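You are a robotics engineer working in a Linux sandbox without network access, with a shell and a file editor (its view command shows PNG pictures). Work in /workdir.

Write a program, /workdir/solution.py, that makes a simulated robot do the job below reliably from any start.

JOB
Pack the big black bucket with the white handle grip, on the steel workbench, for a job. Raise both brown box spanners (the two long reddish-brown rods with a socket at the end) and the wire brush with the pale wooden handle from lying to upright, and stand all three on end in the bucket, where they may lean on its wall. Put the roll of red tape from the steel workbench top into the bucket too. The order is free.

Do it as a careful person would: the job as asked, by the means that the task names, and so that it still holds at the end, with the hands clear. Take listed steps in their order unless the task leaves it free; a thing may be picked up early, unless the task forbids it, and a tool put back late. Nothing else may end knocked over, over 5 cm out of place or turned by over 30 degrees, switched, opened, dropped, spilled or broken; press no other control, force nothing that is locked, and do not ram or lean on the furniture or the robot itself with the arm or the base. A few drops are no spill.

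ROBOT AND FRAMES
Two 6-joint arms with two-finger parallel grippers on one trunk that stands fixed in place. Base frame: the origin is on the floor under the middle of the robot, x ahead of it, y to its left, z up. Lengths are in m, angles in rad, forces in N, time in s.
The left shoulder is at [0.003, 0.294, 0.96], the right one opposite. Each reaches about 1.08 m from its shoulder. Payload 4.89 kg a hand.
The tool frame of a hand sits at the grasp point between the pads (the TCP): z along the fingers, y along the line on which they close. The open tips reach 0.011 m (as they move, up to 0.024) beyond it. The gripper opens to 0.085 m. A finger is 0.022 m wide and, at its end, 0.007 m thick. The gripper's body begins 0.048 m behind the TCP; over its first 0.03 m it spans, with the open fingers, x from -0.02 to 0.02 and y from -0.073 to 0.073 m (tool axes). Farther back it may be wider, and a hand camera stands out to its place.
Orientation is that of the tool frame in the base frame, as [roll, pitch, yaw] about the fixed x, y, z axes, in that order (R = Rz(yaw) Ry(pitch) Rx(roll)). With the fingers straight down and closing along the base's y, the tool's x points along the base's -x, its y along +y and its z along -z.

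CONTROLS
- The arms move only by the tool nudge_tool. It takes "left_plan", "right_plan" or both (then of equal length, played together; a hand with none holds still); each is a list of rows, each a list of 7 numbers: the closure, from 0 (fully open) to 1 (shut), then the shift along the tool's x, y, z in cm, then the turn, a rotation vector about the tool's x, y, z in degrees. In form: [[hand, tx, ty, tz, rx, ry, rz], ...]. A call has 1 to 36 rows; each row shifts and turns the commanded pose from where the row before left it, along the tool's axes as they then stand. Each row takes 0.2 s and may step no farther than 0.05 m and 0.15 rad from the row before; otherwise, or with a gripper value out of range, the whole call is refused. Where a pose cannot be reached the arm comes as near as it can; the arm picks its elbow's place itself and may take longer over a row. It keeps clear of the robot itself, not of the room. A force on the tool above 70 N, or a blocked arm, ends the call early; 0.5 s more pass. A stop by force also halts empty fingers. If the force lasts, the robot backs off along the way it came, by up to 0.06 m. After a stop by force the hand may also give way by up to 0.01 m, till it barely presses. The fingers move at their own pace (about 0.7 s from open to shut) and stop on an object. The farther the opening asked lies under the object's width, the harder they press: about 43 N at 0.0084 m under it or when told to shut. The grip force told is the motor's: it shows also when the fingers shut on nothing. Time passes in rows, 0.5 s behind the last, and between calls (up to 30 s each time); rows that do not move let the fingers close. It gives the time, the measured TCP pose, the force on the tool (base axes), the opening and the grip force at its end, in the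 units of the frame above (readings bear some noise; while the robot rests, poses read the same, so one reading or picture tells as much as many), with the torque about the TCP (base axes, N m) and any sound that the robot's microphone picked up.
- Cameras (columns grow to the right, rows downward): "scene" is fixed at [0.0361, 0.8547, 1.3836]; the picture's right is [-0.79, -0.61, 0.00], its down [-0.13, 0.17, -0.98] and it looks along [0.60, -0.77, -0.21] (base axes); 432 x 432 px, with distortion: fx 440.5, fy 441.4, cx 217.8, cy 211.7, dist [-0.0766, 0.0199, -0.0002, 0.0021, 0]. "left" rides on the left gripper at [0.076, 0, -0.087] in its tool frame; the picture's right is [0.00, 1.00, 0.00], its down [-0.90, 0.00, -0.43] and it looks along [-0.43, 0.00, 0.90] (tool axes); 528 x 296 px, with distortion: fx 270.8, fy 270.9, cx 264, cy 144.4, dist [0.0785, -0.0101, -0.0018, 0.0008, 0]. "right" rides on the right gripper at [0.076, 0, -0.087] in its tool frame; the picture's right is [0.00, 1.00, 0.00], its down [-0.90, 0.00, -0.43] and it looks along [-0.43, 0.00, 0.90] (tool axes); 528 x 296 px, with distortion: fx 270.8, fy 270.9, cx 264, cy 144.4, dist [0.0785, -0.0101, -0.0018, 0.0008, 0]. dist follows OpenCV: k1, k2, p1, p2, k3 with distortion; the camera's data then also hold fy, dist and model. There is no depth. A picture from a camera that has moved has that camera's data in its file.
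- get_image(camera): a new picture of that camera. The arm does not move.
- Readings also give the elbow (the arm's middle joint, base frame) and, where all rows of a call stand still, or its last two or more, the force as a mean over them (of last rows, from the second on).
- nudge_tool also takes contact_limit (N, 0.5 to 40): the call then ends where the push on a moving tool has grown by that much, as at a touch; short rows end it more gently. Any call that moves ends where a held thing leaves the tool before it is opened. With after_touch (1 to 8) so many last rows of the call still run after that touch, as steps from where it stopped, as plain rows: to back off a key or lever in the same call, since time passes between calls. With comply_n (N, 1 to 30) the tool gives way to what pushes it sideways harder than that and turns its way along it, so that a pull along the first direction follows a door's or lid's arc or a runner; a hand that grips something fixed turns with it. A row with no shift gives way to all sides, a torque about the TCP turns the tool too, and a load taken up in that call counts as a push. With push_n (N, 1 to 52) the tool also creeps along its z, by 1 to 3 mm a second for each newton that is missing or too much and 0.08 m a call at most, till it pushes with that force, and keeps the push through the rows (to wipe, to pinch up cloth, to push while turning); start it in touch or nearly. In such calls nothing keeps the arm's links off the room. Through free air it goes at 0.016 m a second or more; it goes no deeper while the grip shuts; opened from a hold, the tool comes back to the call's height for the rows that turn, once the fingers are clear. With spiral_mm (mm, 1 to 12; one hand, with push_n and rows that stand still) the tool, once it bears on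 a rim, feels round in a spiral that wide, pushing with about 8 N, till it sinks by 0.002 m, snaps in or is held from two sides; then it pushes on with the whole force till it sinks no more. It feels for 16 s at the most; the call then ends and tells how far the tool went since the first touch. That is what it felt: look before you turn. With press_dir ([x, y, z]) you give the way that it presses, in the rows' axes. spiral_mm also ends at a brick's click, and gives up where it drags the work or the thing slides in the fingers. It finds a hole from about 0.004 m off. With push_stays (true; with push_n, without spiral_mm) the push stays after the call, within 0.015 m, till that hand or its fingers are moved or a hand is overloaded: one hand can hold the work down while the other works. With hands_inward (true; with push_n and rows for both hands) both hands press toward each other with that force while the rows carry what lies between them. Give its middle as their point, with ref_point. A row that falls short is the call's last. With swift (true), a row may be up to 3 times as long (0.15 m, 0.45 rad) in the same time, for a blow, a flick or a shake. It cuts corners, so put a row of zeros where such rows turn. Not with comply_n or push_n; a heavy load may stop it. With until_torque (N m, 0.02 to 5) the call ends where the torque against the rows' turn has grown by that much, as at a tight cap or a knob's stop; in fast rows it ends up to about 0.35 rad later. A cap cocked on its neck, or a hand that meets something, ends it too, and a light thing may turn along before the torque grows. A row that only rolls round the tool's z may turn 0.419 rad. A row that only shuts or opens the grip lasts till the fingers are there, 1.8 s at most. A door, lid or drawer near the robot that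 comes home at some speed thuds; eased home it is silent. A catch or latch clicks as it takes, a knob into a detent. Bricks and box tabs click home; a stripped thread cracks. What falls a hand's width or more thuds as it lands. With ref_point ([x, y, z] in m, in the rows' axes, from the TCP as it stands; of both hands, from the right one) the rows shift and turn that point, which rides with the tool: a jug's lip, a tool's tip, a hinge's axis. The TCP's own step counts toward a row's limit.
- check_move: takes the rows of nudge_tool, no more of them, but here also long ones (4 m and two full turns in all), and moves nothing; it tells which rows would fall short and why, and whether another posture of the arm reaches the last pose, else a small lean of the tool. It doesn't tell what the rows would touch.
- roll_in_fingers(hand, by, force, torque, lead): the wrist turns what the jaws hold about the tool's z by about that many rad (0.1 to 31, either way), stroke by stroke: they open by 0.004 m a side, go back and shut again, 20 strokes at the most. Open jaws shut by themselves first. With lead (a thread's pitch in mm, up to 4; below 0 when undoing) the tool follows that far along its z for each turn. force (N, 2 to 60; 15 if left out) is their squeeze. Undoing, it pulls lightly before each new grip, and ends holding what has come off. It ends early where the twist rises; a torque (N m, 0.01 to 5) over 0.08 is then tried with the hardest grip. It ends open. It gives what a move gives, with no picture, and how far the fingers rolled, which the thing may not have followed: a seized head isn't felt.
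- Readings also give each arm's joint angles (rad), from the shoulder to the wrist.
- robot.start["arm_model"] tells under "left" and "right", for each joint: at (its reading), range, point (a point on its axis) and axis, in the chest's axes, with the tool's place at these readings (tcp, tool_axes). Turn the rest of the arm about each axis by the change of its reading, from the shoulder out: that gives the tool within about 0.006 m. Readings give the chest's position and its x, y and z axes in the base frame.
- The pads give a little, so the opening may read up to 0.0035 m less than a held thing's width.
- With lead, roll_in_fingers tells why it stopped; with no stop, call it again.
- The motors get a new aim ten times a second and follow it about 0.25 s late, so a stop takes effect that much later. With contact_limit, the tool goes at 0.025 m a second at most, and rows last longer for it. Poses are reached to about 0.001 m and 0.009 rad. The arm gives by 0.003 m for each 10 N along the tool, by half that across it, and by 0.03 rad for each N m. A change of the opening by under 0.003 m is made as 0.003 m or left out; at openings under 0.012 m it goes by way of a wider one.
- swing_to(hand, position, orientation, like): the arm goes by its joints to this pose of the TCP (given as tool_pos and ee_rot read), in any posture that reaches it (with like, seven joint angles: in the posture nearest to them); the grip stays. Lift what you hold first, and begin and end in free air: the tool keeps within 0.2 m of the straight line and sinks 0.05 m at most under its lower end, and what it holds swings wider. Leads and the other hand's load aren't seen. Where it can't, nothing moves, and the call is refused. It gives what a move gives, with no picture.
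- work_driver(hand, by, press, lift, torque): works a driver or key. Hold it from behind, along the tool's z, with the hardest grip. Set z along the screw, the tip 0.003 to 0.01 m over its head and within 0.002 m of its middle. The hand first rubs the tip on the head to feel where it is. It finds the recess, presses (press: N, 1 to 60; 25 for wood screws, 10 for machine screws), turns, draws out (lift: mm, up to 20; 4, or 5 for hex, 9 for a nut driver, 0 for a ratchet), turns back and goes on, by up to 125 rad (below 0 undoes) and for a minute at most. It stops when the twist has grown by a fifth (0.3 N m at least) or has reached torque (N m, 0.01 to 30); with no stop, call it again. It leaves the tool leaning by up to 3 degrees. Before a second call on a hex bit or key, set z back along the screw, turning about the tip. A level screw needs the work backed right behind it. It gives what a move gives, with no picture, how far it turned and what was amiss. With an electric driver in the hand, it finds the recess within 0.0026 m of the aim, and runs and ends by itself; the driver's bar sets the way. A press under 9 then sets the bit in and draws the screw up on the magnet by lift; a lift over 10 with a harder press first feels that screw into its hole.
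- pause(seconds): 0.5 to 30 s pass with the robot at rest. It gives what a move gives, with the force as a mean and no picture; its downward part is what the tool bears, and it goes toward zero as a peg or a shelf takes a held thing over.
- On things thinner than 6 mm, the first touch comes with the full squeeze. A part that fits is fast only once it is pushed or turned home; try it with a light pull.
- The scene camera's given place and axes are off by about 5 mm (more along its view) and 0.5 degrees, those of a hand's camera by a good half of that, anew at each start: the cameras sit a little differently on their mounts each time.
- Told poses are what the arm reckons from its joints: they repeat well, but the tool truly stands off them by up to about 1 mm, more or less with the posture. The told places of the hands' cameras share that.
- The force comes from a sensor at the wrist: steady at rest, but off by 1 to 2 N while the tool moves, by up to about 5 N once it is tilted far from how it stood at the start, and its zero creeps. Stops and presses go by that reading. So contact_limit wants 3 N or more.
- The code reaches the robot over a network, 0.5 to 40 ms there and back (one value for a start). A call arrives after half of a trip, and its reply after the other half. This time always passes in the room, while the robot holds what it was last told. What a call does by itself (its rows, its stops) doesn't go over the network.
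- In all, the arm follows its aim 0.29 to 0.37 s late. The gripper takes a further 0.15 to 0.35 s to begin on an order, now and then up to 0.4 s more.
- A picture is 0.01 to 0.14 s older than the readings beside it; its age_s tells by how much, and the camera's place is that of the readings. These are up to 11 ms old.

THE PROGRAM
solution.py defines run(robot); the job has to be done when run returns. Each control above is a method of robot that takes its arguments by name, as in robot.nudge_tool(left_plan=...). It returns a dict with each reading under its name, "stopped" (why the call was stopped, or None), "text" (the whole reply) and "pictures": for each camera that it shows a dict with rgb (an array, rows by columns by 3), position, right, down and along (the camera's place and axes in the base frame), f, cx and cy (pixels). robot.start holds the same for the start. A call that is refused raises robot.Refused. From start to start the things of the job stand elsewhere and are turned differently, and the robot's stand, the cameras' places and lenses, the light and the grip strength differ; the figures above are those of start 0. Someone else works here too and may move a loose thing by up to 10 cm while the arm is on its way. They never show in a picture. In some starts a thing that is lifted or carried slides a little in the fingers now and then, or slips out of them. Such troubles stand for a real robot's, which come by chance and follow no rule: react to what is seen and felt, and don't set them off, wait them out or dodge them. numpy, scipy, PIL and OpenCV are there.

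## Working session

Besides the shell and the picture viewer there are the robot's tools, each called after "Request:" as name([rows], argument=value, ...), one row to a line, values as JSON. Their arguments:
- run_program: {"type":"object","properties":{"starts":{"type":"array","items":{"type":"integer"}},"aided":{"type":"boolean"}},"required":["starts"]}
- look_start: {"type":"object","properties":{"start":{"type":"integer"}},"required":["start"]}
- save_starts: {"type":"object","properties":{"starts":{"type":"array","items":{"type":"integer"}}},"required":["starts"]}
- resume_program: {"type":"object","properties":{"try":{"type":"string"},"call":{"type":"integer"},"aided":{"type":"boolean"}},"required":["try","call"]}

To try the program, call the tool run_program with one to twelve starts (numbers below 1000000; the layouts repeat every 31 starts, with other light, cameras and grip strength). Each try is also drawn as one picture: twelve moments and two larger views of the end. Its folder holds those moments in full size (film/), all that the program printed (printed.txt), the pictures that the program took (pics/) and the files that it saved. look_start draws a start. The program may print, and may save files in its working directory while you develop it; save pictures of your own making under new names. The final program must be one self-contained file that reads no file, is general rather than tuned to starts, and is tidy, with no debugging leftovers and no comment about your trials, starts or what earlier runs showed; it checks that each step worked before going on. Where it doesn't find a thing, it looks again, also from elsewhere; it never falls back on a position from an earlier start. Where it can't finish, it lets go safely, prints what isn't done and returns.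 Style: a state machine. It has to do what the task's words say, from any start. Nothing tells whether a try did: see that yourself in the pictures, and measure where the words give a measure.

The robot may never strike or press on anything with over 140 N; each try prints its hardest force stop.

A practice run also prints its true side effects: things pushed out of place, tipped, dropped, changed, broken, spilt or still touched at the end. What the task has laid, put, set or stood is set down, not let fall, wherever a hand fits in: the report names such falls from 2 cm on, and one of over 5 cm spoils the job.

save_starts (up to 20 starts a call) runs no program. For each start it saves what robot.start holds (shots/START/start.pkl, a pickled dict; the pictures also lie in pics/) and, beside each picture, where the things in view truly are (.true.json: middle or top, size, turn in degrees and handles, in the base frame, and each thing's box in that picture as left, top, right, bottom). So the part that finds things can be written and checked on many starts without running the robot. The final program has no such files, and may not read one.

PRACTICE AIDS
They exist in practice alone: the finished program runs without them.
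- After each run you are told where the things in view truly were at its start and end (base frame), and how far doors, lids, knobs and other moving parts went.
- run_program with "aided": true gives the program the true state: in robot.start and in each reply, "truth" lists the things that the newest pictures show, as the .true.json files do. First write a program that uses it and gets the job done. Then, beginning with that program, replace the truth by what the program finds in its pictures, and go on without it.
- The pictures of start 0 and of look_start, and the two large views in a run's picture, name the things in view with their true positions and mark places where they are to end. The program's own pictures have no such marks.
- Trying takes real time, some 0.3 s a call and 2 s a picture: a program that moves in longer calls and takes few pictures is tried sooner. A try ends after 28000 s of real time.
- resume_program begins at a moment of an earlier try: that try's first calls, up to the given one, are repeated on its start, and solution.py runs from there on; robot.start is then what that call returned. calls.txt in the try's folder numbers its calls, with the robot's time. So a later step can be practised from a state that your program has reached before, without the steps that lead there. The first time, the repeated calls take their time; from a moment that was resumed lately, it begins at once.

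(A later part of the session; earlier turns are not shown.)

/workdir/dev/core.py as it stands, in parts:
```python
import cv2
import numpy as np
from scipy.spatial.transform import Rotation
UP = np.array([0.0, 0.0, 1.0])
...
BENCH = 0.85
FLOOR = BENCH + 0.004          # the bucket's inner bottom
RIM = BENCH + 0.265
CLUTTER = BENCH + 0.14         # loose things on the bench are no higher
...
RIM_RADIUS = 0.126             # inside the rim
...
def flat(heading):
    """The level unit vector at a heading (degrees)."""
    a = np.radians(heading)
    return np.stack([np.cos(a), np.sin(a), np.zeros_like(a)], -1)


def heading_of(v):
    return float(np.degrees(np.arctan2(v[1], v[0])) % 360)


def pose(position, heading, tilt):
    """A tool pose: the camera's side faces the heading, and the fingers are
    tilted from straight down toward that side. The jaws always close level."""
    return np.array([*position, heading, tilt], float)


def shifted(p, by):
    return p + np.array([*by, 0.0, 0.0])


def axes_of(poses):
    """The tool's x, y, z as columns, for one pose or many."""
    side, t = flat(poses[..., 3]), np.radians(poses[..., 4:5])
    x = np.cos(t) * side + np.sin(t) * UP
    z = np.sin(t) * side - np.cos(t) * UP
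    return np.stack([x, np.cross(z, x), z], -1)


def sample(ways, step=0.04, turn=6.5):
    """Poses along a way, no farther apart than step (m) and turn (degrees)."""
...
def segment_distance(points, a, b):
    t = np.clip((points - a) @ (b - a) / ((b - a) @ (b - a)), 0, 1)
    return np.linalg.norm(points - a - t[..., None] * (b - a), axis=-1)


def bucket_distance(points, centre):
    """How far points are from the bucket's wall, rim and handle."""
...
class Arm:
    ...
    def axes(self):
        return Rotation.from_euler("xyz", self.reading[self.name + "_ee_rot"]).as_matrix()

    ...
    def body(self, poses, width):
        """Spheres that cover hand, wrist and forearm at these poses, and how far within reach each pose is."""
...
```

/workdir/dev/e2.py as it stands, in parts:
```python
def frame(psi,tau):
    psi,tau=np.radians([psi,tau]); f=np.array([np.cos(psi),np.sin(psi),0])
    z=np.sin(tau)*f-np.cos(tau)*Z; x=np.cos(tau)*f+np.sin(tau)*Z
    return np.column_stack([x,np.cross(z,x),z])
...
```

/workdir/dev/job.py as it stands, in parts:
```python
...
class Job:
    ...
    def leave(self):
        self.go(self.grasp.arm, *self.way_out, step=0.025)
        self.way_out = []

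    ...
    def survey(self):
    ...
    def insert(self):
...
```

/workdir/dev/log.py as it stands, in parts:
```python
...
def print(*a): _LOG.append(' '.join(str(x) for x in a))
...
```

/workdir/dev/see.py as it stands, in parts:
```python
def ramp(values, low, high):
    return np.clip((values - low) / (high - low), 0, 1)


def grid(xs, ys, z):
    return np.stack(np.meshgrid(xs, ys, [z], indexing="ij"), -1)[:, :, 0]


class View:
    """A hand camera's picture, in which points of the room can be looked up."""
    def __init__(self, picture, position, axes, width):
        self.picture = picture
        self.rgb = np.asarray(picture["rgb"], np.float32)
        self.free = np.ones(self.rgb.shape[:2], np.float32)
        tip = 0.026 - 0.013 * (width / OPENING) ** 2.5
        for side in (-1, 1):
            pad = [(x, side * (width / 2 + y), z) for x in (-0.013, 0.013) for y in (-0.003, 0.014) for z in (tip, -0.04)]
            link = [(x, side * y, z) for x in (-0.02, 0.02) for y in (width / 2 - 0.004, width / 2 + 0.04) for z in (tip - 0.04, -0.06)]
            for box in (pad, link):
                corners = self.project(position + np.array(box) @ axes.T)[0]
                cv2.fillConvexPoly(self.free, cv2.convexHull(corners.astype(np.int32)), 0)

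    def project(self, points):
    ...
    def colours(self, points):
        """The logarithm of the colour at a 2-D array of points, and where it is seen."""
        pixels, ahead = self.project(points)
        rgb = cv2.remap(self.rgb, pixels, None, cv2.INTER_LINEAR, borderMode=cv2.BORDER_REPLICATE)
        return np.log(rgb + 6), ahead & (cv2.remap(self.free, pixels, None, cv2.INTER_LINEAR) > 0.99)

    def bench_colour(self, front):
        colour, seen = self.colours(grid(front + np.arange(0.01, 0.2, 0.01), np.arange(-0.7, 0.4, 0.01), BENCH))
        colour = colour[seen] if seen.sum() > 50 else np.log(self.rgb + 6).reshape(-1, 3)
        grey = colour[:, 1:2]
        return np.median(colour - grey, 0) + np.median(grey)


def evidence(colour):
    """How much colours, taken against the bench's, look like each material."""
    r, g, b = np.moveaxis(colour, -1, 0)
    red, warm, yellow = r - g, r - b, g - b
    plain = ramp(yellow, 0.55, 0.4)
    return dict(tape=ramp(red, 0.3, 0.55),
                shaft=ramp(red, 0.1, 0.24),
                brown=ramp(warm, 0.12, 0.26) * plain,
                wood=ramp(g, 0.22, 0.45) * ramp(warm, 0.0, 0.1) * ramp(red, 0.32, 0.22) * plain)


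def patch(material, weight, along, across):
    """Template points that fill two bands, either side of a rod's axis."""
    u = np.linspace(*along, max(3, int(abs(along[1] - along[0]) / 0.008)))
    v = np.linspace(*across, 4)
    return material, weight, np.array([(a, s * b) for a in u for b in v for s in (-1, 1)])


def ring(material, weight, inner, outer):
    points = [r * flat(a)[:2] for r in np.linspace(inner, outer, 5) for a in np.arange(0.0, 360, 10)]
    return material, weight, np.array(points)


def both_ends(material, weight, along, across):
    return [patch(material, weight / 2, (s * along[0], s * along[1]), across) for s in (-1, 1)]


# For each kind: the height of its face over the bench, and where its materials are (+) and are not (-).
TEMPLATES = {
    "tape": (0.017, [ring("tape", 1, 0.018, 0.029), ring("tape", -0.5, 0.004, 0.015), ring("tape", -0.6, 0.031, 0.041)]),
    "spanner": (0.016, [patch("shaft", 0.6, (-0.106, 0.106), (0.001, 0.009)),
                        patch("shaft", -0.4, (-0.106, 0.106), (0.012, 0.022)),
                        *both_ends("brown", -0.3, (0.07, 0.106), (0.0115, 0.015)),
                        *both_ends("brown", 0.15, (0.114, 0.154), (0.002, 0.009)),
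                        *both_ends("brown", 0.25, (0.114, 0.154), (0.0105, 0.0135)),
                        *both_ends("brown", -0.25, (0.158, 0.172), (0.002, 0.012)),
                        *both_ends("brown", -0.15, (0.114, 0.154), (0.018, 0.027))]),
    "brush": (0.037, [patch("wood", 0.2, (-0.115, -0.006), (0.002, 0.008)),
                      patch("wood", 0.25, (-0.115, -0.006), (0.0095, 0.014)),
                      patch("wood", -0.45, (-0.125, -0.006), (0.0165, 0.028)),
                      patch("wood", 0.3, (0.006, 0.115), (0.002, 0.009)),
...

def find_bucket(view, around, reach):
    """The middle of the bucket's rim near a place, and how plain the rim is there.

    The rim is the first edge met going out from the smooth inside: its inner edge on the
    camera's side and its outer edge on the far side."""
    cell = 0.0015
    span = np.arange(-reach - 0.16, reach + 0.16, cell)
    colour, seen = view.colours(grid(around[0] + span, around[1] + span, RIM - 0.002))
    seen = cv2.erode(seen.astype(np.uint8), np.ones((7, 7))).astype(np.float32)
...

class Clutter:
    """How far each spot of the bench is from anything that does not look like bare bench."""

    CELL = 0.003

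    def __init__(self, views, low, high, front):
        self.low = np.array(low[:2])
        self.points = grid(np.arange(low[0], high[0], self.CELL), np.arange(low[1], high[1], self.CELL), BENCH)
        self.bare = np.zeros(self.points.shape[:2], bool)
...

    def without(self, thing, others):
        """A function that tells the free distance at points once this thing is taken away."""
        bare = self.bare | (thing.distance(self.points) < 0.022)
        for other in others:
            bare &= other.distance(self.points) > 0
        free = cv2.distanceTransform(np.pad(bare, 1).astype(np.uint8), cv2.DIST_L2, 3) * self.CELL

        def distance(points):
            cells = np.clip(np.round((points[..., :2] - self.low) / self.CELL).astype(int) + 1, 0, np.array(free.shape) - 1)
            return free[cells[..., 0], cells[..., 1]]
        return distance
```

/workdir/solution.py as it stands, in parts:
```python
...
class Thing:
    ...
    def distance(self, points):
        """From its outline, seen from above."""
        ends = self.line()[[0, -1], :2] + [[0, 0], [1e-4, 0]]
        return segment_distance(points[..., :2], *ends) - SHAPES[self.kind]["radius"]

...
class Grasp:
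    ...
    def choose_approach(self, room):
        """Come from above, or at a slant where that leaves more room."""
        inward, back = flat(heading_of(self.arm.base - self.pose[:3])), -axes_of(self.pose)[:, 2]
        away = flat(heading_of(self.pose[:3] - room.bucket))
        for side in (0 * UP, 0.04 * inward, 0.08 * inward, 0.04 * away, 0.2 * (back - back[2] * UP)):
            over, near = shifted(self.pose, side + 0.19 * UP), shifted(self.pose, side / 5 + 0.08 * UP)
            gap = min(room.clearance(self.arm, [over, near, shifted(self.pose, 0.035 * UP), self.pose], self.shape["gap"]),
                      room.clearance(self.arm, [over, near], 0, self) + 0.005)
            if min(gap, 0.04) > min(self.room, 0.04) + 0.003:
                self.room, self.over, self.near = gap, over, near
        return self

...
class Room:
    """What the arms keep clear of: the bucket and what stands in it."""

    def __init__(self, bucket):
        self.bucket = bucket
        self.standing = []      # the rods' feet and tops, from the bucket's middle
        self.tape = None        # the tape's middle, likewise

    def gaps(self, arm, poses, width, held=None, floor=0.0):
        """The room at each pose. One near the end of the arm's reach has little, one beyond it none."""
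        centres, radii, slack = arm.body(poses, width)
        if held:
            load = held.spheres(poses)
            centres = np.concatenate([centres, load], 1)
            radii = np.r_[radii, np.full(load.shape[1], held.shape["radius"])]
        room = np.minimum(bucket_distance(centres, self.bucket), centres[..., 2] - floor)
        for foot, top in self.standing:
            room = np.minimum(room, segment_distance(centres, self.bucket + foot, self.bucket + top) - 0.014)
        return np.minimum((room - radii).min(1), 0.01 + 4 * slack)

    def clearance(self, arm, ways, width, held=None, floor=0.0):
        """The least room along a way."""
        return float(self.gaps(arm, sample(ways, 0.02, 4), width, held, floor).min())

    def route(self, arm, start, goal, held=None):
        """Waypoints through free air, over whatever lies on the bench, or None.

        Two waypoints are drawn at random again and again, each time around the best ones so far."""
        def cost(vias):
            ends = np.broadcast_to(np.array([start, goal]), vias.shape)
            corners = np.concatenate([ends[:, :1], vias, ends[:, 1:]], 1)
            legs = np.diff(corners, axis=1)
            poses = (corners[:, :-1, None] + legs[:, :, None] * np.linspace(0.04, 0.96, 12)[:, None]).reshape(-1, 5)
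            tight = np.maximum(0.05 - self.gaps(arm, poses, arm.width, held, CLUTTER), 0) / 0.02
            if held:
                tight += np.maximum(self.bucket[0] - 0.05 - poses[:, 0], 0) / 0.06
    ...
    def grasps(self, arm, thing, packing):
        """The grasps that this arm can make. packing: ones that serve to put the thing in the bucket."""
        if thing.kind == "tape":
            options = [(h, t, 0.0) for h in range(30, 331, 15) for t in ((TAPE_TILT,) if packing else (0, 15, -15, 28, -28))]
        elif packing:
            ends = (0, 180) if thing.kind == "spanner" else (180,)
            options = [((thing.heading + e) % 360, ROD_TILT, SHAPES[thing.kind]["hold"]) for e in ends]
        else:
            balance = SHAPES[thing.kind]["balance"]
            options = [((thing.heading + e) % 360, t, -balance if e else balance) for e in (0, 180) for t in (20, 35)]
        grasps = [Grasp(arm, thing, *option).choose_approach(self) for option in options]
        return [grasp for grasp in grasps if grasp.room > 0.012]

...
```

View /workdir/v/a.png

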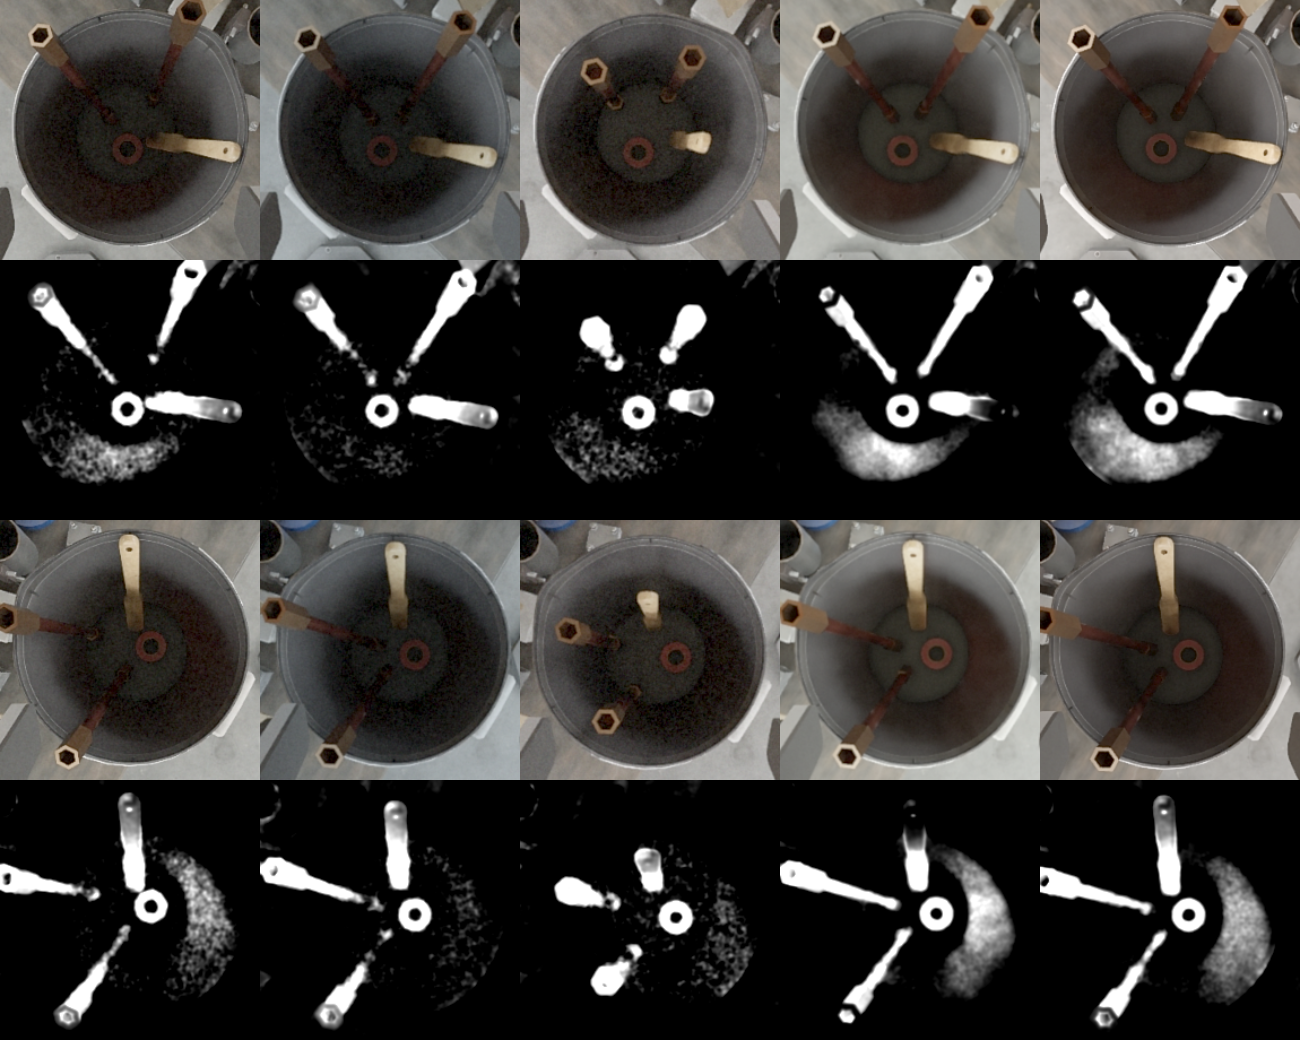

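```bash
cd /workdir && mkdir -p dev/v2 && cp dev/core.py dev/plan.py dev/see.py dev/job.py dev/log.py dev/v2/ && cat > dev/plan.py <<'EOF'


@dataclass(frozen=True)
class Shape:
    """A thing as it may lie on the bench, in m. Along a rod, places count from its middle toward its foot."""

    kind: str
    length: float
    outline: tuple      # places and half-widths, seen from above
    face: float         # the height of what is seen of it
    level: float        # the height of the part that is gripped
    rise: float         # of the TCP over that part
    openings: tuple     # to come with: the usual one, and one for tight places
    widths: tuple       # the least and the largest opening that holds it
    to_carry: tuple = (0.0,)    # places to grip it, the best first
    to_raise: float = 0.0
    lean: float = 0.0           # in the bucket, in degrees

    @property
    def radius(self):
        return max(self.outline[1])


TAPE = Shape("tape", 0.0, ((0.0,), (0.029,)), 0.017, 0.0095, 0.0155, (0.08, 0.074), (0.05, 0.064))
SPANNER = Shape("spanner", 0.31, ((-0.112, -0.108, 0.108, 0.112), (0.015, 0.0089, 0.0089, 0.015)),
                0.016, 0.015, 0.014, (0.044, 0.032), (0.012, 0.036), (0.0, -0.02, 0.02, -0.04, 0.04), -0.025, 14)
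BRUSH = Shape("brush", 0.266, ((-0.13, -0.015, 0.01), (0.012, 0.0097, 0.015)),
              0.037, 0.033, 0.008, (0.05, 0.034), (0.009, 0.036), (-0.028, -0.05, 0.03, -0.07), -0.05, 17)
BRUSH_ON_BACK = replace(BRUSH, face=0.013, level=0.007, rise=0.0205, to_raise=-0.04)
BRUSH_ON_SIDE = replace(BRUSH, outline=((0.0, 0.012), (0.007, 0.03)), face=0.024, level=0.015, rise=0.014,
                        openings=(0.044, 0.03), to_carry=(-0.028, -0.05, -0.07))
ROD_TILT = 40       # of the fingers toward a rod's foot when it is taken up to be raised
TAPE_TILT = -14


class Thing:
    """A thing on the bench: its middle and, if it is a rod, the heading of its foot."""

    def __init__(self, shape, centre, heading=0.0, score=1.0, template=None):
        self.shape, self.kind, self.heading, self.score, self.template = shape, shape.kind, heading, score, template
        self.centre = np.array([centre[0], centre[1], BENCH + shape.level])

    def at(self, centre, heading):
        return Thing(self.shape, centre, heading, self.score, self.template)

    def line(self):
        return self.centre + np.linspace(-0.5, 0.5, 15)[:, None] * self.shape.length * flat(self.heading)

    def distance(self, points):
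        """From its outline, seen from above."""
        offset = (points - self.centre) * [1, 1, 0]
        if self.kind == "tape":
            return np.linalg.norm(offset, axis=-1) - self.shape.radius
        along, across = offset @ flat(self.heading), offset @ flat(self.heading + 90)
        beyond = np.abs(along) - self.shape.length / 2
        beside = np.abs(across) - np.interp(along, *self.shape.outline)
        return np.where(beyond > 0, np.hypot(beyond, np.maximum(beside, 0)), beside)

    def __str__(self):
        return "%s at (%.2f, %.2f)" % (self.kind, *self.centre[:2])


class Grasp:
    """How a hand takes a thing, and how the thing then lies in the tool frame.

    back: the camera faces away from the thing's heading. place: where the fingers are, along the thing."""

    def __init__(self, arm, thing, back, tilt, place, opening):
        self.arm, self.thing, self.shape = arm, thing, thing.shape
        self.back, self.place, self.opening = back, place, opening
        spot = thing.centre + place * flat(thing.heading) + self.shape.rise * UP
        self.pose = pose(spot, (thing.heading + back) % 360, tilt)
        self.centre = (thing.centre - spot) @ axes_of(self.pose)
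        self.slant = tilt       # of a rod, from the tool's x toward its z
        self.near = shifted(self.pose, 0.05 * UP)
        self.over = shifted(self.pose, 0.19 * UP)
        self.room = -1.0

    def of(self, thing):
        """The same grasp of the thing where it lies now."""
        return Grasp(self.arm, thing, self.back, self.pose[4], self.place, self.opening)

    def laying(self, thing):
        """The grasp that lays the thing there, the way it sits in the hand now."""
        target = Grasp(self.arm, thing, self.back, self.slant, self.place, self.opening)
        target.pose[:2] = (thing.centre - axes_of(target.pose) @ self.centre)[:2]
        target.centre = self.centre
        return target

    @property
    def forward(self):
        return np.array([np.cos(np.radians(self.slant)), 0, np.sin(np.radians(self.slant))])

    def ends(self):
        """The end on the camera's side, then the other one."""
        return self.centre + np.outer([0.5, -0.5], self.forward) * self.shape.length

    def spheres(self, poses):
        return poses[:, None, :3] + np.linspace(*self.ends(), 14) @ axes_of(poses).transpose(0, 2, 1)

    def fingers(self):
        """Points on the outer sides of the open fingers, at their tips and at their roots."""
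        points = [(x, s * (self.opening / 2 + y), z) for s in (-1, 1) for x in (-0.011, 0.011)
                  for y, z in ((0.001, 0.02), (0.007, 0.02), (0.009, -0.005))]
        return self.pose[:3] + np.array(points) @ axes_of(self.pose).T

    def choose_approach(self, room):
        """Come from above, or at a slant where that leaves more room."""
        inward, back = flat(heading_of(self.arm.base - self.pose[:3])), -axes_of(self.pose)[:, 2]
        away = flat(heading_of(self.pose[:3] - room.bucket))
        self.near = shifted(self.pose, 0.05 * UP)
        for side in (0 * UP, 0.04 * inward, 0.08 * inward, 0.04 * away, 0.2 * (back - back[2] * UP)):
            over = shifted(self.pose, side + 0.19 * UP)
            gap = min(room.clearance(self.arm, [over, self.near, self.pose], self.opening),
                      room.clearance(self.arm, [over, self.near], 0, self) + 0.005)
            if min(gap, 0.04) > min(self.room, 0.04) + 0.003:
                self.room, self.over = gap, over
            if gap > 0.04:
                break
        return self


class Room:
    """What the arms keep clear of: the bucket and what stands in it."""

    def __init__(self, bucket):
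        self.bucket = bucket
        self.standing = []      # the rods' feet and tops, from the bucket's middle
        self.tape = None        # the tape's middle, likewise

    def gaps(self, arm, poses, width, held=None, floor=0.0):
        """The room at each pose. One near the end of the arm's reach has little, one beyond it none."""
        centres, radii, slack = arm.body(poses, width)
        if held:
            load = held.spheres(poses)
            centres = np.concatenate([centres, load], 1)
            radii = np.r_[radii, np.full(load.shape[1], held.shape.radius)]
        room = np.minimum(bucket_distance(centres, self.bucket), centres[..., 2] - floor)
        for foot, top in self.standing:
            room = np.minimum(room, segment_distance(centres, self.bucket + foot, self.bucket + top) - 0.014)
        return np.minimum((room - radii).min(1), 0.01 + 4 * slack)

    def clearance(self, arm, ways, width, held=None, floor=0.0):
        """The least room along a way."""
        return float(self.gaps(arm, sample(ways, 0.02, 4), width, held, floor).min())

    def route(self, arm, start, goal, held=None):
        """Waypoints through free air, over whatever lies on the bench, or None.

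        Two waypoints are drawn at random again and again, each time around the best ones so far."""
        def cost(vias):
            ends = np.broadcast_to(np.array([start, goal]), vias.shape)
            corners = np.concatenate([ends[:, :1], vias, ends[:, 1:]], 1)
            legs = np.diff(corners, axis=1)
            poses = (corners[:, :-1, None] + legs[:, :, None] * np.linspace(0.04, 0.96, 12)[:, None]).reshape(-1, 5)
            tight = np.maximum(0.05 - self.gaps(arm, poses, arm.width, held, CLUTTER), 0) / 0.02
            if held:
                tight += np.maximum(self.bucket[0] - 0.05 - poses[:, 0], 0) / 0.06
            length = np.linalg.norm(legs * [1, 1, 1, 0.002, 0.003], axis=-1)
            return ((1 + (tight ** 3).reshape(*length.shape, -1).mean(-1)) * (length + 0.03)).sum(1)

        if self.clearance(arm, [start, goal], arm.width, held, CLUTTER) > 0.04:
            return [goal]
        needed = min(self.gaps(arm, np.array([start, goal]), arm.width, held, CLUTTER).min() - 0.005, 0.015)
        random = np.random.default_rng(0)
        for boldness in (1, 1.5, 2):
            best = start + np.array([[0.3], [0.7]]) * (goal - start)
            spread = boldness * np.array([0.06, 0.08, 0.07, 30, 20])
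            for _ in range(9):
                vias = best + spread * random.normal(size=(70, 2, 5))
                vias[0] = best
                vias = vias[np.argsort(cost(vias))[:10]]
                best, spread = vias[0], 0.5 * spread + 0.4 * vias.std(0)
            if self.clearance(arm, [start, *best, goal], arm.width, held, CLUTTER) > needed:
                return [*best, goal]
        return None

    def grasps(self, arm, thing, packing):
        """The grasps that this arm can make. packing: ones that serve to put the thing in the bucket."""
        shape = thing.shape
        if thing.kind == "tape":
            options = [(h, t, 0.0) for h in range(30, 331, 15) for t in ((TAPE_TILT,) if packing else (0, 15, -15, 28, -28))]
        elif packing:
            options = [(0, ROD_TILT, shape.to_raise)] + [(180, ROD_TILT, -shape.to_raise)] * (thing.kind == "spanner")
        else:
            options = [(back, t, place) for back in (0, 180) for t in (5, 20, 35) for place in shape.to_carry]
        grasps = [Grasp(arm, thing, *option, shape.openings[0]).choose_approach(self) for option in options]
        return [grasp for grasp in grasps if grasp.room > 0.012]

    def tape_way(self, grasp):
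        """Poses that put the tape's low edge on the bucket's bottom with the most room, and that room."""
        options = []
        for tilt, heading, dx, dy in product((19, 20.5, 22), (145, 153, 161), (-0.034, -0.03, -0.026), (-0.021, -0.017, -0.013)):
            slope = np.radians(tilt - grasp.slant)
            level = FLOOR + TAPE.radius * np.sin(slope) + TAPE.level * np.cos(slope)
            end = pose(self.bucket + [dx, dy, level], heading, tilt)
            end = shifted(end, -axes_of(end) @ grasp.centre)
            ways = [pose(self.bucket + [-0.04, -0.02, RIM + 0.08], heading, tilt), shifted(end, 0.1 * UP), end]
            options.append((ways, self.clearance(grasp.arm, ways, 0.07)))
        return max(options, key=lambda option: option[1])

    def rod_way(self, grasp, side, lean):
        """Poses that bring a rod in over the rim and stand it leaning toward the wall
        on this side (a heading), and the room that they leave."""
        def at(foot, angle, heading=side + 180):
            p = pose(foot, heading, grasp.slant - 90 + angle)
            return shifted(p, -axes_of(p) @ grasp.ends()[0])

        base = self.bucket + (FLOOR + 0.004) * UP
        out = RIM_RADIUS - 0.019 - (RIM - FLOOR) * np.tan(np.radians(lean))
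        spot = base + out * flat(side)
        inside = [at(base + (out - 0.03) * flat(side) + 0.13 * UP, lean - 6),
                  at(spot + 0.06 * UP - 0.004 * flat(side), lean - 3), at(spot, lean)]
        entries = [at(self.bucket + [-0.03, 0, RIM + 0.07], 4, 180 + share * side) for share in (1, 0.6, 0.3)]
        rooms = [min(self.clearance(grasp.arm, [entry, *inside[:2]], 0.025, grasp), 0.02) for entry in entries]
        room = min(max(rooms), self.clearance(grasp.arm, inside[1:], grasp.opening))
        if self.tape is not None:
            room = min(room, np.linalg.norm((spot - self.bucket - self.tape)[:2]) - 0.038)
        for foot, _ in self.standing:
            room = min(room, np.linalg.norm((spot - self.bucket - foot)[:2]) - 0.028)
        return [entries[np.argmax(rooms)], *inside], room
EOF
python3 - <<'EOF'
s=open('/workdir/dev/core.py').read()
s=s.replace("import cv2\n","from dataclasses import dataclass, replace\nfrom itertools import product\n\nimport cv2\n",1)
open('/workdir/dev/core.py','w').write(s)
s=open('/workdir/dev/see.py').read()
s=s.replace("""        self.picture = picture
""","""        self.picture, self.position, self.axes = picture, position, axes
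""")
a=s.index("def evidence(colour):"); b=s.index("def find_bucket(")
new='''def evidence(colour):
    """How much the colours of a plan, taken against the bench's, look like each material."""
    r, g, b = np.moveaxis(colour.astype(np.float32), -1, 0)
    red, warm, yellow = r - g, r - b, g - b
    plain = ramp(yellow, 0.55, 0.4)
    rough = [cv2.GaussianBlur(np.abs(slope), (0, 0), 1.5) for slope in np.gradient(g)]
    return dict(tape=ramp(red, 0.3, 0.55),
                shaft=ramp(red, 0.1, 0.24),
                brown=ramp(warm, 0.12, 0.26) * plain,
                wood=ramp(g, 0.22, 0.45) * ramp(warm, 0.0, 0.1) * ramp(red, 0.32, 0.22) * plain,
                wire=ramp(np.minimum(*rough), 0.035, 0.075))


def patch(material, weight, along, across, sides=(-1, 1)):
    """Template points that fill bands beside a rod's axis."""
    u = np.linspace(*along, max(3, int(abs(along[1] - along[0]) / 0.008)))
    v = np.linspace(*across, 4)
    return material, weight, np.array([(a, s * b) for a in u for b in v for s in sides])


def ring(material, weight, inner, outer):
    points = [r * flat(a)[:2] for r in np.linspace(inner, outer, 5) for a in np.arange(0.0, 360, 10)]
    return material, weight, np.array(points)


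def both_ends(material, weight, along, across):
    return [patch(material, weight / 2, (s * along[0], s * along[1]), across) for s in (-1, 1)]


# Where the materials of a thing are (+) and are not (-), for each way that it may lie.
BRUSH_ENDS = [*both_ends("wood", 0.25, (0.117, 0.131), (0.001, 0.006)),
              *both_ends("wood", -0.35, (0.135, 0.154), (0.001, 0.007))]
TEMPLATES = [
    (TAPE, [ring("tape", 1, 0.018, 0.029), ring("tape", -0.5, 0.004, 0.015), ring("tape", -0.6, 0.031, 0.041)]),
    (SPANNER, [patch("shaft", 0.6, (-0.106, 0.106), (0.001, 0.009)),
               patch("shaft", -0.4, (-0.106, 0.106), (0.012, 0.022)),
               *both_ends("brown", -0.3, (0.07, 0.106), (0.0115, 0.015)),
               *both_ends("brown", 0.15, (0.114, 0.154), (0.002, 0.009)),
               *both_ends("brown", 0.25, (0.114, 0.154), (0.0105, 0.0135)),
               *both_ends("brown", -0.25, (0.158, 0.172), (0.002, 0.012)),
               *both_ends("brown", -0.15, (0.114, 0.154), (0.018, 0.027))]),
    (BRUSH, [patch("wood", 0.3, (-0.115, -0.006), (0.002, 0.009)),
             patch("wood", -0.45, (-0.125, -0.006), (0.012, 0.022)),
             patch("wood", 0.2, (0.006, 0.115), (0.002, 0.008)),
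             patch("wire", -0.3, (0.02, 0.115), (0.001, 0.006)),
             patch("wood", 0.25, (0.006, 0.115), (0.0095, 0.014)),
             patch("wood", -0.45, (0.006, 0.125), (0.0165, 0.028)), *BRUSH_ENDS]),
    (BRUSH_ON_BACK, [patch("wood", 0.45, (-0.128, 0.008), (0.002, 0.009)),
                     patch("wood", -0.45, (-0.125, -0.006), (0.012, 0.022)),
                     patch("wood", 0.1, (-0.131, -0.117), (0.001, 0.006)),
                     patch("wood", -0.2, (-0.154, -0.135), (0.001, 0.007)),
                     patch("wire", -0.2, (-0.1, 0.002), (0.001, 0.004)),
                     patch("wire", 0.35, (0.018, 0.12), (0.001, 0.009)),
                     patch("wood", 0.1, (0.006, 0.115), (0.0115, 0.014)),
                     patch("wood", -0.3, (0.006, 0.125), (0.02, 0.03))]),
    *[(BRUSH_ON_SIDE, [patch("wood", 0.5, (-0.115, 0.115), (0.001, 0.0055)),
                       patch("wood", -0.4, (-0.125, -0.006), (0.0085, 0.015)),
                       patch("wood", -0.3, (0.006, 0.125), (0.009, 0.018), (-side,)),
                       patch("wire", 0.25, (0.018, 0.12), (0.011, 0.028), (side,)),
                       patch("wood", -0.15, (0.018, 0.12), (0.009, 0.015), (side,)), *BRUSH_ENDS]) for side in (-1, 1)],
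]


class Plan:
    """Views laid together on a level plane over a piece of the bench."""

    CELL = 0.0015

    def __init__(self, views, low, high, height, front):
        self.low = np.array(low[:2])
        points = grid(np.arange(low[0], high[0], self.CELL), np.arange(low[1], high[1], self.CELL), BENCH + height)
        self.maps, total = {}, 1e-6
        for view in views:
            colour, seen = view.colours(points)
            rays = view.picture["position"] - points
            weight = seen * (rays[..., 2] / np.linalg.norm(rays, axis=-1)) ** 8
            total = total + weight
            for name, value in evidence(colour - view.bench_colour(front)).items():
                self.maps[name] = self.maps.get(name, 0) + weight * value
        self.maps = {name: (value / total).astype(np.float32) for name, value in self.maps.items()}
        self.maps["hidden"] = (total < 1e-5).astype(np.float32)

    def read(self, name, places, offsets):
        """A map's values at offsets (along, across) from places (x, y, heading)."""
        c, s = np.cos(np.radians(places[:, 2:])), np.sin(np.radians(places[:, 2:]))
        x = places[:, 0:1] + c * offsets[:, 0] - s * offsets[:, 1] - self.low[0]
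        y = places[:, 1:2] + s * offsets[:, 0] + c * offsets[:, 1] - self.low[1]
        return np.vstack([cv2.remap(self.maps[name], (y[i:i + 20000] / self.CELL).astype(np.float32),
                                    (x[i:i + 20000] / self.CELL).astype(np.float32), cv2.INTER_LINEAR)
                          for i in range(0, len(places), 20000)])

    def score(self, parts, places, every=1):
        return sum(weight * self.read(name, places, points[::every]).mean(1) for name, weight, points in parts)

    def polish(self, parts, place, lengthwise=(-2, -1, 0, 1, 2)):
        """The best fit near a place, and its score. What is out of sight counts as if it fitted well."""
        hidden = [("hidden", 0.8 * weight, points) for _, weight, points in parts if weight > 0]
        steps = np.array(list(product(lengthwise, (-1, 0, 1), (-1, 0, 1))), float)
        for size in (0.004, 0.004, 0.003, 0.002, 0.002, 0.001, 0.001, 0.0005):
            along, across = flat(place[2])[:2], flat(place[2] + 90)[:2]
            places = place + size * np.c_[steps[:, :1] * along + steps[:, 1:2] * across, 400 * steps[:, 2]]
            place = places[(self.score(parts + hidden, places) - 0.5 * size * np.abs(steps).sum(1)).argmax()]
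        seen = 1 - self.score(hidden, place[None])[0] / 0.8
        return place, float(self.score(parts, place[None])[0] / max(seen, 0.6 if len(lengthwise) > 1 else 0.2))


def matches(shape, parts, views, low, high, front, least):
    """Up to three fits of one template with their middles between two corners."""
    margin = shape.length / 2 + 0.045
    plan = Plan(views, np.array(low[:2]) - margin, np.array(high[:2]) + margin, shape.face, front)
    size = 41 if shape is TAPE else 7
    cells = np.argwhere(cv2.blur(plan.maps[parts[0][0]], (size, size))[::4, ::4] > 0.3)
    spots = plan.low + 4 * plan.CELL * cells
    spots = spots[((spots > low[:2]) & (spots < high[:2])).all(1)]
    headings = np.arange(0.0, {"tape": 1, "spanner": 180, "brush": 360}[shape.kind], 4)
    places = np.array([(*spot, heading) for spot in spots for heading in headings])
    scores = plan.score(parts, places, every=3) if len(places) else np.zeros(1)
    found = []
    while scores.max() > 0.7 * least and len(found) < 3:
        place, score = plan.polish(parts, places[scores.argmax()])
        reach = flat(place[2])[:2] * (shape.length * 0.85 + 0.01)
        turned = np.abs((places[:, 2] - place[2] + 90) % 180 - 90)
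        scores[scores.argmax()] = 0
        scores[(segment_distance(places[:, :2], place[:2] - reach, place[:2] + reach) < 0.02) & (turned < 14)] = 0
        if score > least:
            found.append(Thing(shape, place, 0.0 if shape is TAPE else place[2] % 360, score, parts))
    return found


def find(kind, views, low, high, front, least=0.45):
    """The things of this kind that the views show, whole or in part, between two corners; best first."""
    found = [thing for shape, parts in TEMPLATES if shape.kind == kind
             for thing in matches(shape, parts, views, low, high, front, least)]
    kept = []
    for thing in sorted(found, key=lambda t: -t.score):
        if all((other.distance(thing.line()) < 0.002).mean() < 0.4 for other in kept):
            kept.append(thing)
    return kept


def find_again(thing, view, front, close):
    """The thing as the view shows it, if it still lies about where it was.

    A close view shows too little of a rod to tell its place lengthwise."""
    plan = Plan([view], thing.centre - 0.22, thing.centre + 0.22, thing.shape.face, front)
    start = np.array([*thing.centre[:2], thing.heading])
    if close and thing.kind != "tape":
        place, score = plan.polish(thing.template, start, (0,))
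        rivals = []
    else:
        place, score = plan.polish(thing.template, start)
        rivals = find(thing.kind, [view], thing.centre - 0.12, thing.centre + 0.12, front)
    again = Thing(thing.shape, place, 0.0 if thing.kind == "tape" else place[2], score, thing.template)
    best = max([0.53] + [other.score for other in rivals if again.distance(other.centre) < 0.005])
    return again if np.linalg.norm(again.centre - thing.centre) < 0.025 and score > best - 0.1 else None


def sit_in_hand(view, grasp):
    """A held rod's middle and slant in the tool frame, and how well they fit.

    The rod runs up the middle of the picture, and its width in each row tells how far off it is there."""
    def peaks(image, noise):
        slope = np.abs(np.gradient(cv2.GaussianBlur(image, (0, 0), sigmaX=0.6, sigmaY=2.0), axis=1)).max(-1)
        return (slope / (cv2.dilate(slope, np.ones((1, 9))) + noise)) ** 2

    def edges_at(columns, halves):
        v = np.broadcast_to(rows, halves.shape).astype(np.float32)
        return sum(cv2.remap(edges, (columns + s * halves).astype(np.float32), v, cv2.INTER_LINEAR) for s in (-1, 1)) / 2

    rgb, picture, shape = view.rgb, view.picture, grasp.shape
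    hue = (rgb[..., :1] - rgb[..., [1 if shape is SPANNER else 2]]) / (rgb.mean(-1, keepdims=True) + 25)
    edges = peaks(rgb, 4) + peaks(hue, 0.03)
    camera = (picture["position"] - view.position) @ view.axes
    ahead, down = picture["along"] @ view.axes, picture["down"] @ view.axes
    rays = ahead + np.linspace(-0.5, 0.5, 56)[:, None] * down
    column, rows = view.project(picture["position"] + rays @ view.axes.T)[0].T
    scale = view.project(picture["position"] + (rays + [0, 0.1, 0]) @ view.axes.T)[0][:, 0] - column

    halves = np.repeat(np.arange(10, 42, 0.5)[:, None], len(rows), 1)
    lines = [column + np.linspace(near * 0.7 + skew, near, len(rows)) for near in np.arange(-12, 12.1) for skew in np.arange(-6, 6.1)]
    column = max(lines, key=lambda line: cv2.blur(edges_at(line, halves), (7, 1)).max(0).sum())

    turns, sinks, slides = np.array(list(product(np.arange(-60, 61.0), np.arange(-0.008, 0.0161, 0.003), np.arange(-0.024, 0.0241, 0.006)))).T
    slants = grasp.pose[4] + turns
    forward = np.stack([np.cos(np.radians(slants)), 0 * slants, np.sin(np.radians(slants))], -1)
    normal = np.cross(forward, [0, 1, 0])
    sign = -1 if grasp.back else 1
    centres = (shape.rise + sinks)[:, None] * normal + (slides - sign * grasp.place)[:, None] * forward
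    lift = {BRUSH: 0.004, BRUSH_ON_BACK: 0.004}.get(shape, 0.0)
    depth = (((centres - camera) * normal).sum(1) - lift)[:, None] / np.maximum(normal @ rays.T, 0.05)
    along = sign * (((camera - centres) * forward).sum(1)[:, None] + depth * (forward @ rays.T))
    half = np.interp(along, *shape.outline) * scale / 0.1 / np.maximum(depth, 0.02)
    fit = (edges_at(column, half) * (np.abs(along) < shape.length / 2)).mean(1)
    best = (fit - 3 * np.abs(sinks) - 1.0 * np.abs(slides) - 0.001 * np.abs(turns)).argmax()
    return centres[best], slants[best], float(fit[best])


'''
s=s[:a]+new+s[b:]
a=s.index("class Clutter:")
s=s[:a]+'''class Contents:
    """Finds things in the bucket, one after the other, as narrow warm or light patches in views from above."""

    def __init__(self, views, bucket):
        def narrow(image):
            levels = np.clip(128 + 50 * (image - np.median(image)), 0, 255).astype(np.uint8)
            return (levels - cv2.medianBlur(levels, 51).astype(np.float32)) / 50

        self.views, self.bucket, self.maps = views, bucket, []
        for view in views:
            r, g, b = np.moveaxis(np.log(cv2.GaussianBlur(view.rgb, (0, 0), 1.2) + 10), -1, 0)
            self.maps.append(np.maximum(ramp(narrow(r - b), 0.08, 0.24), ramp(narrow(g), 0.35, 0.7)) * 2 - 1)

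    def read(self, points):
        """For each view: from -1 to 1 whether a thing shows at the points, and their pixels."""
        for view, image in zip(self.views, self.maps):
            pixels = view.project(self.bucket + points)[0]
            yield np.vstack([cv2.remap(image, pixels[i:i + 20000], None, cv2.INTER_LINEAR) for i in range(0, len(pixels), 20000)]), pixels

    def claim(self, points, radius):
        """What has been explained speaks neither for nor against another thing."""
        for view, image in zip(self.views, self.maps):
            for point in self.bucket + points:
                size = radius * view.picture["f"] / np.linalg.norm(point - view.picture["position"])
                cv2.circle(image, tuple(int(round(v)) for v in view.project(point)[0]), int(size + 3), 0, -1)

    @staticmethod
    def disc(radius, step, z):
        points = grid(np.arange(-radius, radius, step), np.arange(-radius, radius, step), z).reshape(-1, 3)
        return points[np.linalg.norm(points[:, :2], axis=1) < radius]

    def tape(self):
        """The tape's middle, and the score of that fit."""
        spots, round_ = self.disc(0.078, 0.003, FLOOR + TAPE.face), flat(np.arange(0.0, 360, 15))
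        scores = sum(weight * values.mean(1) / len(self.views) for radius, weight in ((0.023, 0.5), (0.008, -0.25), (0.04, -0.25))
                     for values, _ in self.read(spots[:, None] + radius * round_))
        self.claim(spots[[scores.argmax()]], TAPE.radius)
        return spots[scores.argmax()], float(scores.max())

    def rod(self, length):
        """The foot and top of the rod that explains the most, and the score of that fit."""
        def lines(ends):
            feet, out = ends[:, :2], ends[:, 2:] - ends[:, :2]
            rise = np.sqrt(np.maximum(length ** 2 - (out ** 2).sum(1), 0))
            return np.c_[feet, np.full(len(feet), FLOOR)][:, None] + np.linspace(0.02, 0.98, 13)[:, None] * np.c_[out, rise][:, None]

        def rate(ends):
            gain = size = 0
            for values, pixels in self.read(lines(ends)):
                steps = np.linalg.norm(np.gradient(pixels, axis=1), axis=-1) + 1
                gain, size = gain + (values * steps).sum(1), size + steps.sum(1)
            return gain, gain / size

        feet, tops = self.disc(0.092, 0.011, 0)[:, :2], self.disc(0.145, 0.009, 0)[:, :2]
        ends = np.c_[np.repeat(feet, len(tops), 0), np.tile(tops, (len(feet), 1))]
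        for step in (0.004, 0.002):
            ends = ends[rate(ends)[0].argmax()] + step * np.array(list(product((-2, -1, 0, 1, 2), repeat=4)))
        gain, scores = rate(ends)
        line = lines(ends[[gain.argmax()]])[0]
        self.claim(np.linspace(line[0], line[-1], 30), 0.018)
        return (line[0], line[-1]), float(scores[gain.argmax()])


'''+s[a:]
a=s.index("    def without(self")
s=s[:a]+'''    def apart_from(self, things):
        """A function that tells the free distance at points, as if these things were not there."""
        bare = self.bare.copy()
        for thing in things:
            bare |= thing.distance(self.points) < 0.022
        free = cv2.distanceTransform(np.pad(bare, 1).astype(np.uint8), cv2.DIST_L2, 3) * self.CELL

        def distance(points):
            cells = np.clip(np.round((points[..., :2] - self.low) / self.CELL).astype(int) + 1, 0, np.array(free.shape) - 1)
            return free[cells[..., 0], cells[..., 1]]
        return distance
'''
open('/workdir/dev/see.py','w').write(s)
EOF
cat > dev/t4.py <<'EOF'
import pickle,glob,time,sys
for f in ('core','plan','see'): exec(open(f'dev/{f}.py').read())
K={'box spanner':'spanner','wire brush':'brush','insulating tape':'tape'}
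V=lambda o:View(o['pic'],o['pos'],o['axes'],o['width'])
LIE={BRUSH_ON_BACK:'BACK',BRUSH_ON_SIDE:'SIDE'}
def cmp(th,truth):
    c=[t for t in truth if K.get(t['name'])==th.kind]
    if not c: return '%s FALSE %.2f'%(th,th.score)
    t=min(c,key=lambda t:np.linalg.norm(t['centre'][:2]-th.centre[:2]))
    d=(th.centre[:2]-t['centre'][:2])*1000; m=360 if th.kind=='brush' else 180
    a=(th.heading-t['yaw']+m/2)%m-m/2
    return '%s%s %+.0f %+.0f %s s%.2f'%(th.kind[:2],LIE.get(th.shape,''),d[0],d[1],'' if th.kind=='tape' else '%+.0f°'%a,th.score)
if __name__=='__main__':
  for f in sorted(glob.glob('runs/006_start*/survey.pkl')):
    o=pickle.load(open(f,'rb')); truth=sum([x['truth'] for x in o],[])
    B=np.array([t['centre'] for t in truth if t['name']=='bucket'][0]); t1=time.time()
    s=f[14:16]
    views=[V(x) for x in o[1:]]
    for k in ('tape','brush','spanner'):
        s+=' | '+'; '.join(cmp(t,truth) for t in find(k,views,[B[0]-.15,B[1]-1.15],[B[0]+.3,B[1]],B[0]-.1,0.35))
    print(s,'%.1f'%(time.time()-t1))
EOF
python3 dev/t4.py
cat > dev/t15.py <<'EOF'
import sys;sys.path.insert(0,'dev')
from t4 import *
def bucket_of(S): return np.array([t['centre'] for s in S for t in s['truth'] if t['name']=='bucket'][0])*[1,1,0]
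if __name__=='__main__':
  for run,ns in (('012_start3',(88,90,92)),('012_start3',(95,)),('012_start3',(131,)),('012_start3',(149,)),('010_start0',(105,))):
    S=pickle.load(open(f'runs/{run}/shots.pkl','rb')); B=bucket_of(S); o=[s for s in S if s['n'] in ns]
    truth=sum([x['truth'] for x in o],[])
    for sh,parts in TEMPLATES[2:]:
        print(run,ns,'; '.join(cmp(t,truth) for t in matches(sh,parts,[V(x) for x in o],[B[0]-.15,B[1]-1.15],[B[0]+.3,B[1]],B[0]-.1,0.3)[:1]))
EOF
python3 dev/t15.py
```

```text
0/ | ta +1 -0  s0.70 | br -4 +1 -0° s0.89 | sp -3 -1 +0° s0.79; sp -2 -2 +0° s0.68 2.2
10 | ta -3 -0  s0.64 | br -4 +1 -0° s0.84; brBACK +99 -277 -19° s0.39; brBACK -33 -489 +160° s0.35 | sp -2 -2 +0° s0.81; sp -4 -2 +0° s0.65 1.9
12 | ta +0 +1  s0.70 | br -2 -0 +1° s0.80 | sp -1 -2 +0° s0.70; sp -1 +2 +1° s0.68 2.1
14 | ta +1 +2  s0.68 | br -2 +4 -0° s0.86 | sp -2 +0 -1° s0.79; sp -2 +0 +0° s0.67 2.0
17 | ta +1 -3  s0.71 | br -2 -5 +1° s0.74 | sp -0 -3 +0° s0.77; sp -0 +0 -0° s0.75 1.7
2/ | ta -1 -1  s0.75 | br -4 -3 +1° s0.88 | sp -2 -2 +0° s0.81; sp -2 +3 -0° s0.77 1.6
23 | ta +1 -4  s0.72 | br -4 -0 -0° s0.88 | sp -1 +1 +0° s0.78; sp -2 -3 +1° s0.72 1.6
27 | ta +4 -2  s0.74 | br +4 -5 +0° s0.88 | sp +3 +1 +0° s0.80; sp +2 +1 -0° s0.79 1.8
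29 | ta -2 -5  s0.69 | br -2 -6 -1° s0.82 | sp -3 -0 +1° s0.71; sp -3 -4 -1° s0.61 2.0
3/ | ta -1 -1  s0.63 | br -4 -3 -1° s0.80 | sp -3 -3 +0° s0.82; sp -3 -1 -0° s0.69 2.0
5/ | ta +0 -0  s0.72 | br -4 -1 +1° s0.84 | sp -3 +5 -0° s0.79; sp -3 +1 -2° s0.64 1.7
9/ | ta -1 +0  s0.66 | br -3 -2 +0° s0.81; brBACK +12 -483 -27° s0.36 | sp -3 +1 +1° s0.78; sp -3 +1 +0° s0.75 1.8
012_start3 (88, 90, 92) br -15 -3 +180° s0.55
012_start3 (88, 90, 92) brBACK -4 +1 +2° s0.71
012_start3 (88, 90, 92) brSIDE -13 +0 +178° s0.51
012_start3 (88, 90, 92) brSIDE -13 -1 -2° s0.62
012_start3 (95,) 
012_start3 (95,) brBACK -2 +4 +2° s0.76
012_start3 (95,) brSIDE -9 +1 +178° s0.41
012_start3 (95,) brSIDE -10 +1 -3° s0.47
012_start3 (131,) br -9 -6 +180° s0.34
012_start3 (131,) brBACK -2 +1 +2° s0.73
012_start3 (131,) brSIDE -8 -2 +177° s0.46
012_start3 (131,) brSIDE -9 -2 -3° s0.53
012_start3 (149,) br -10 -11 +180° s0.31
012_start3 (149,) brBACK -3 +5 +2° s0.74
012_start3 (149,) brSIDE -10 +11 +177° s0.41
012_start3 (149,) brSIDE -10 +2 -3° s0.49
010_start0 (105,) br +2 +3 -0° s0.74
010_start0 (105,) brBACK +3 +18 +0° s0.55
010_start0 (105,) brSIDE -3 +0 +177° s0.36
010_start0 (105,) brSIDE -3 +11 -3° s0.38
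```

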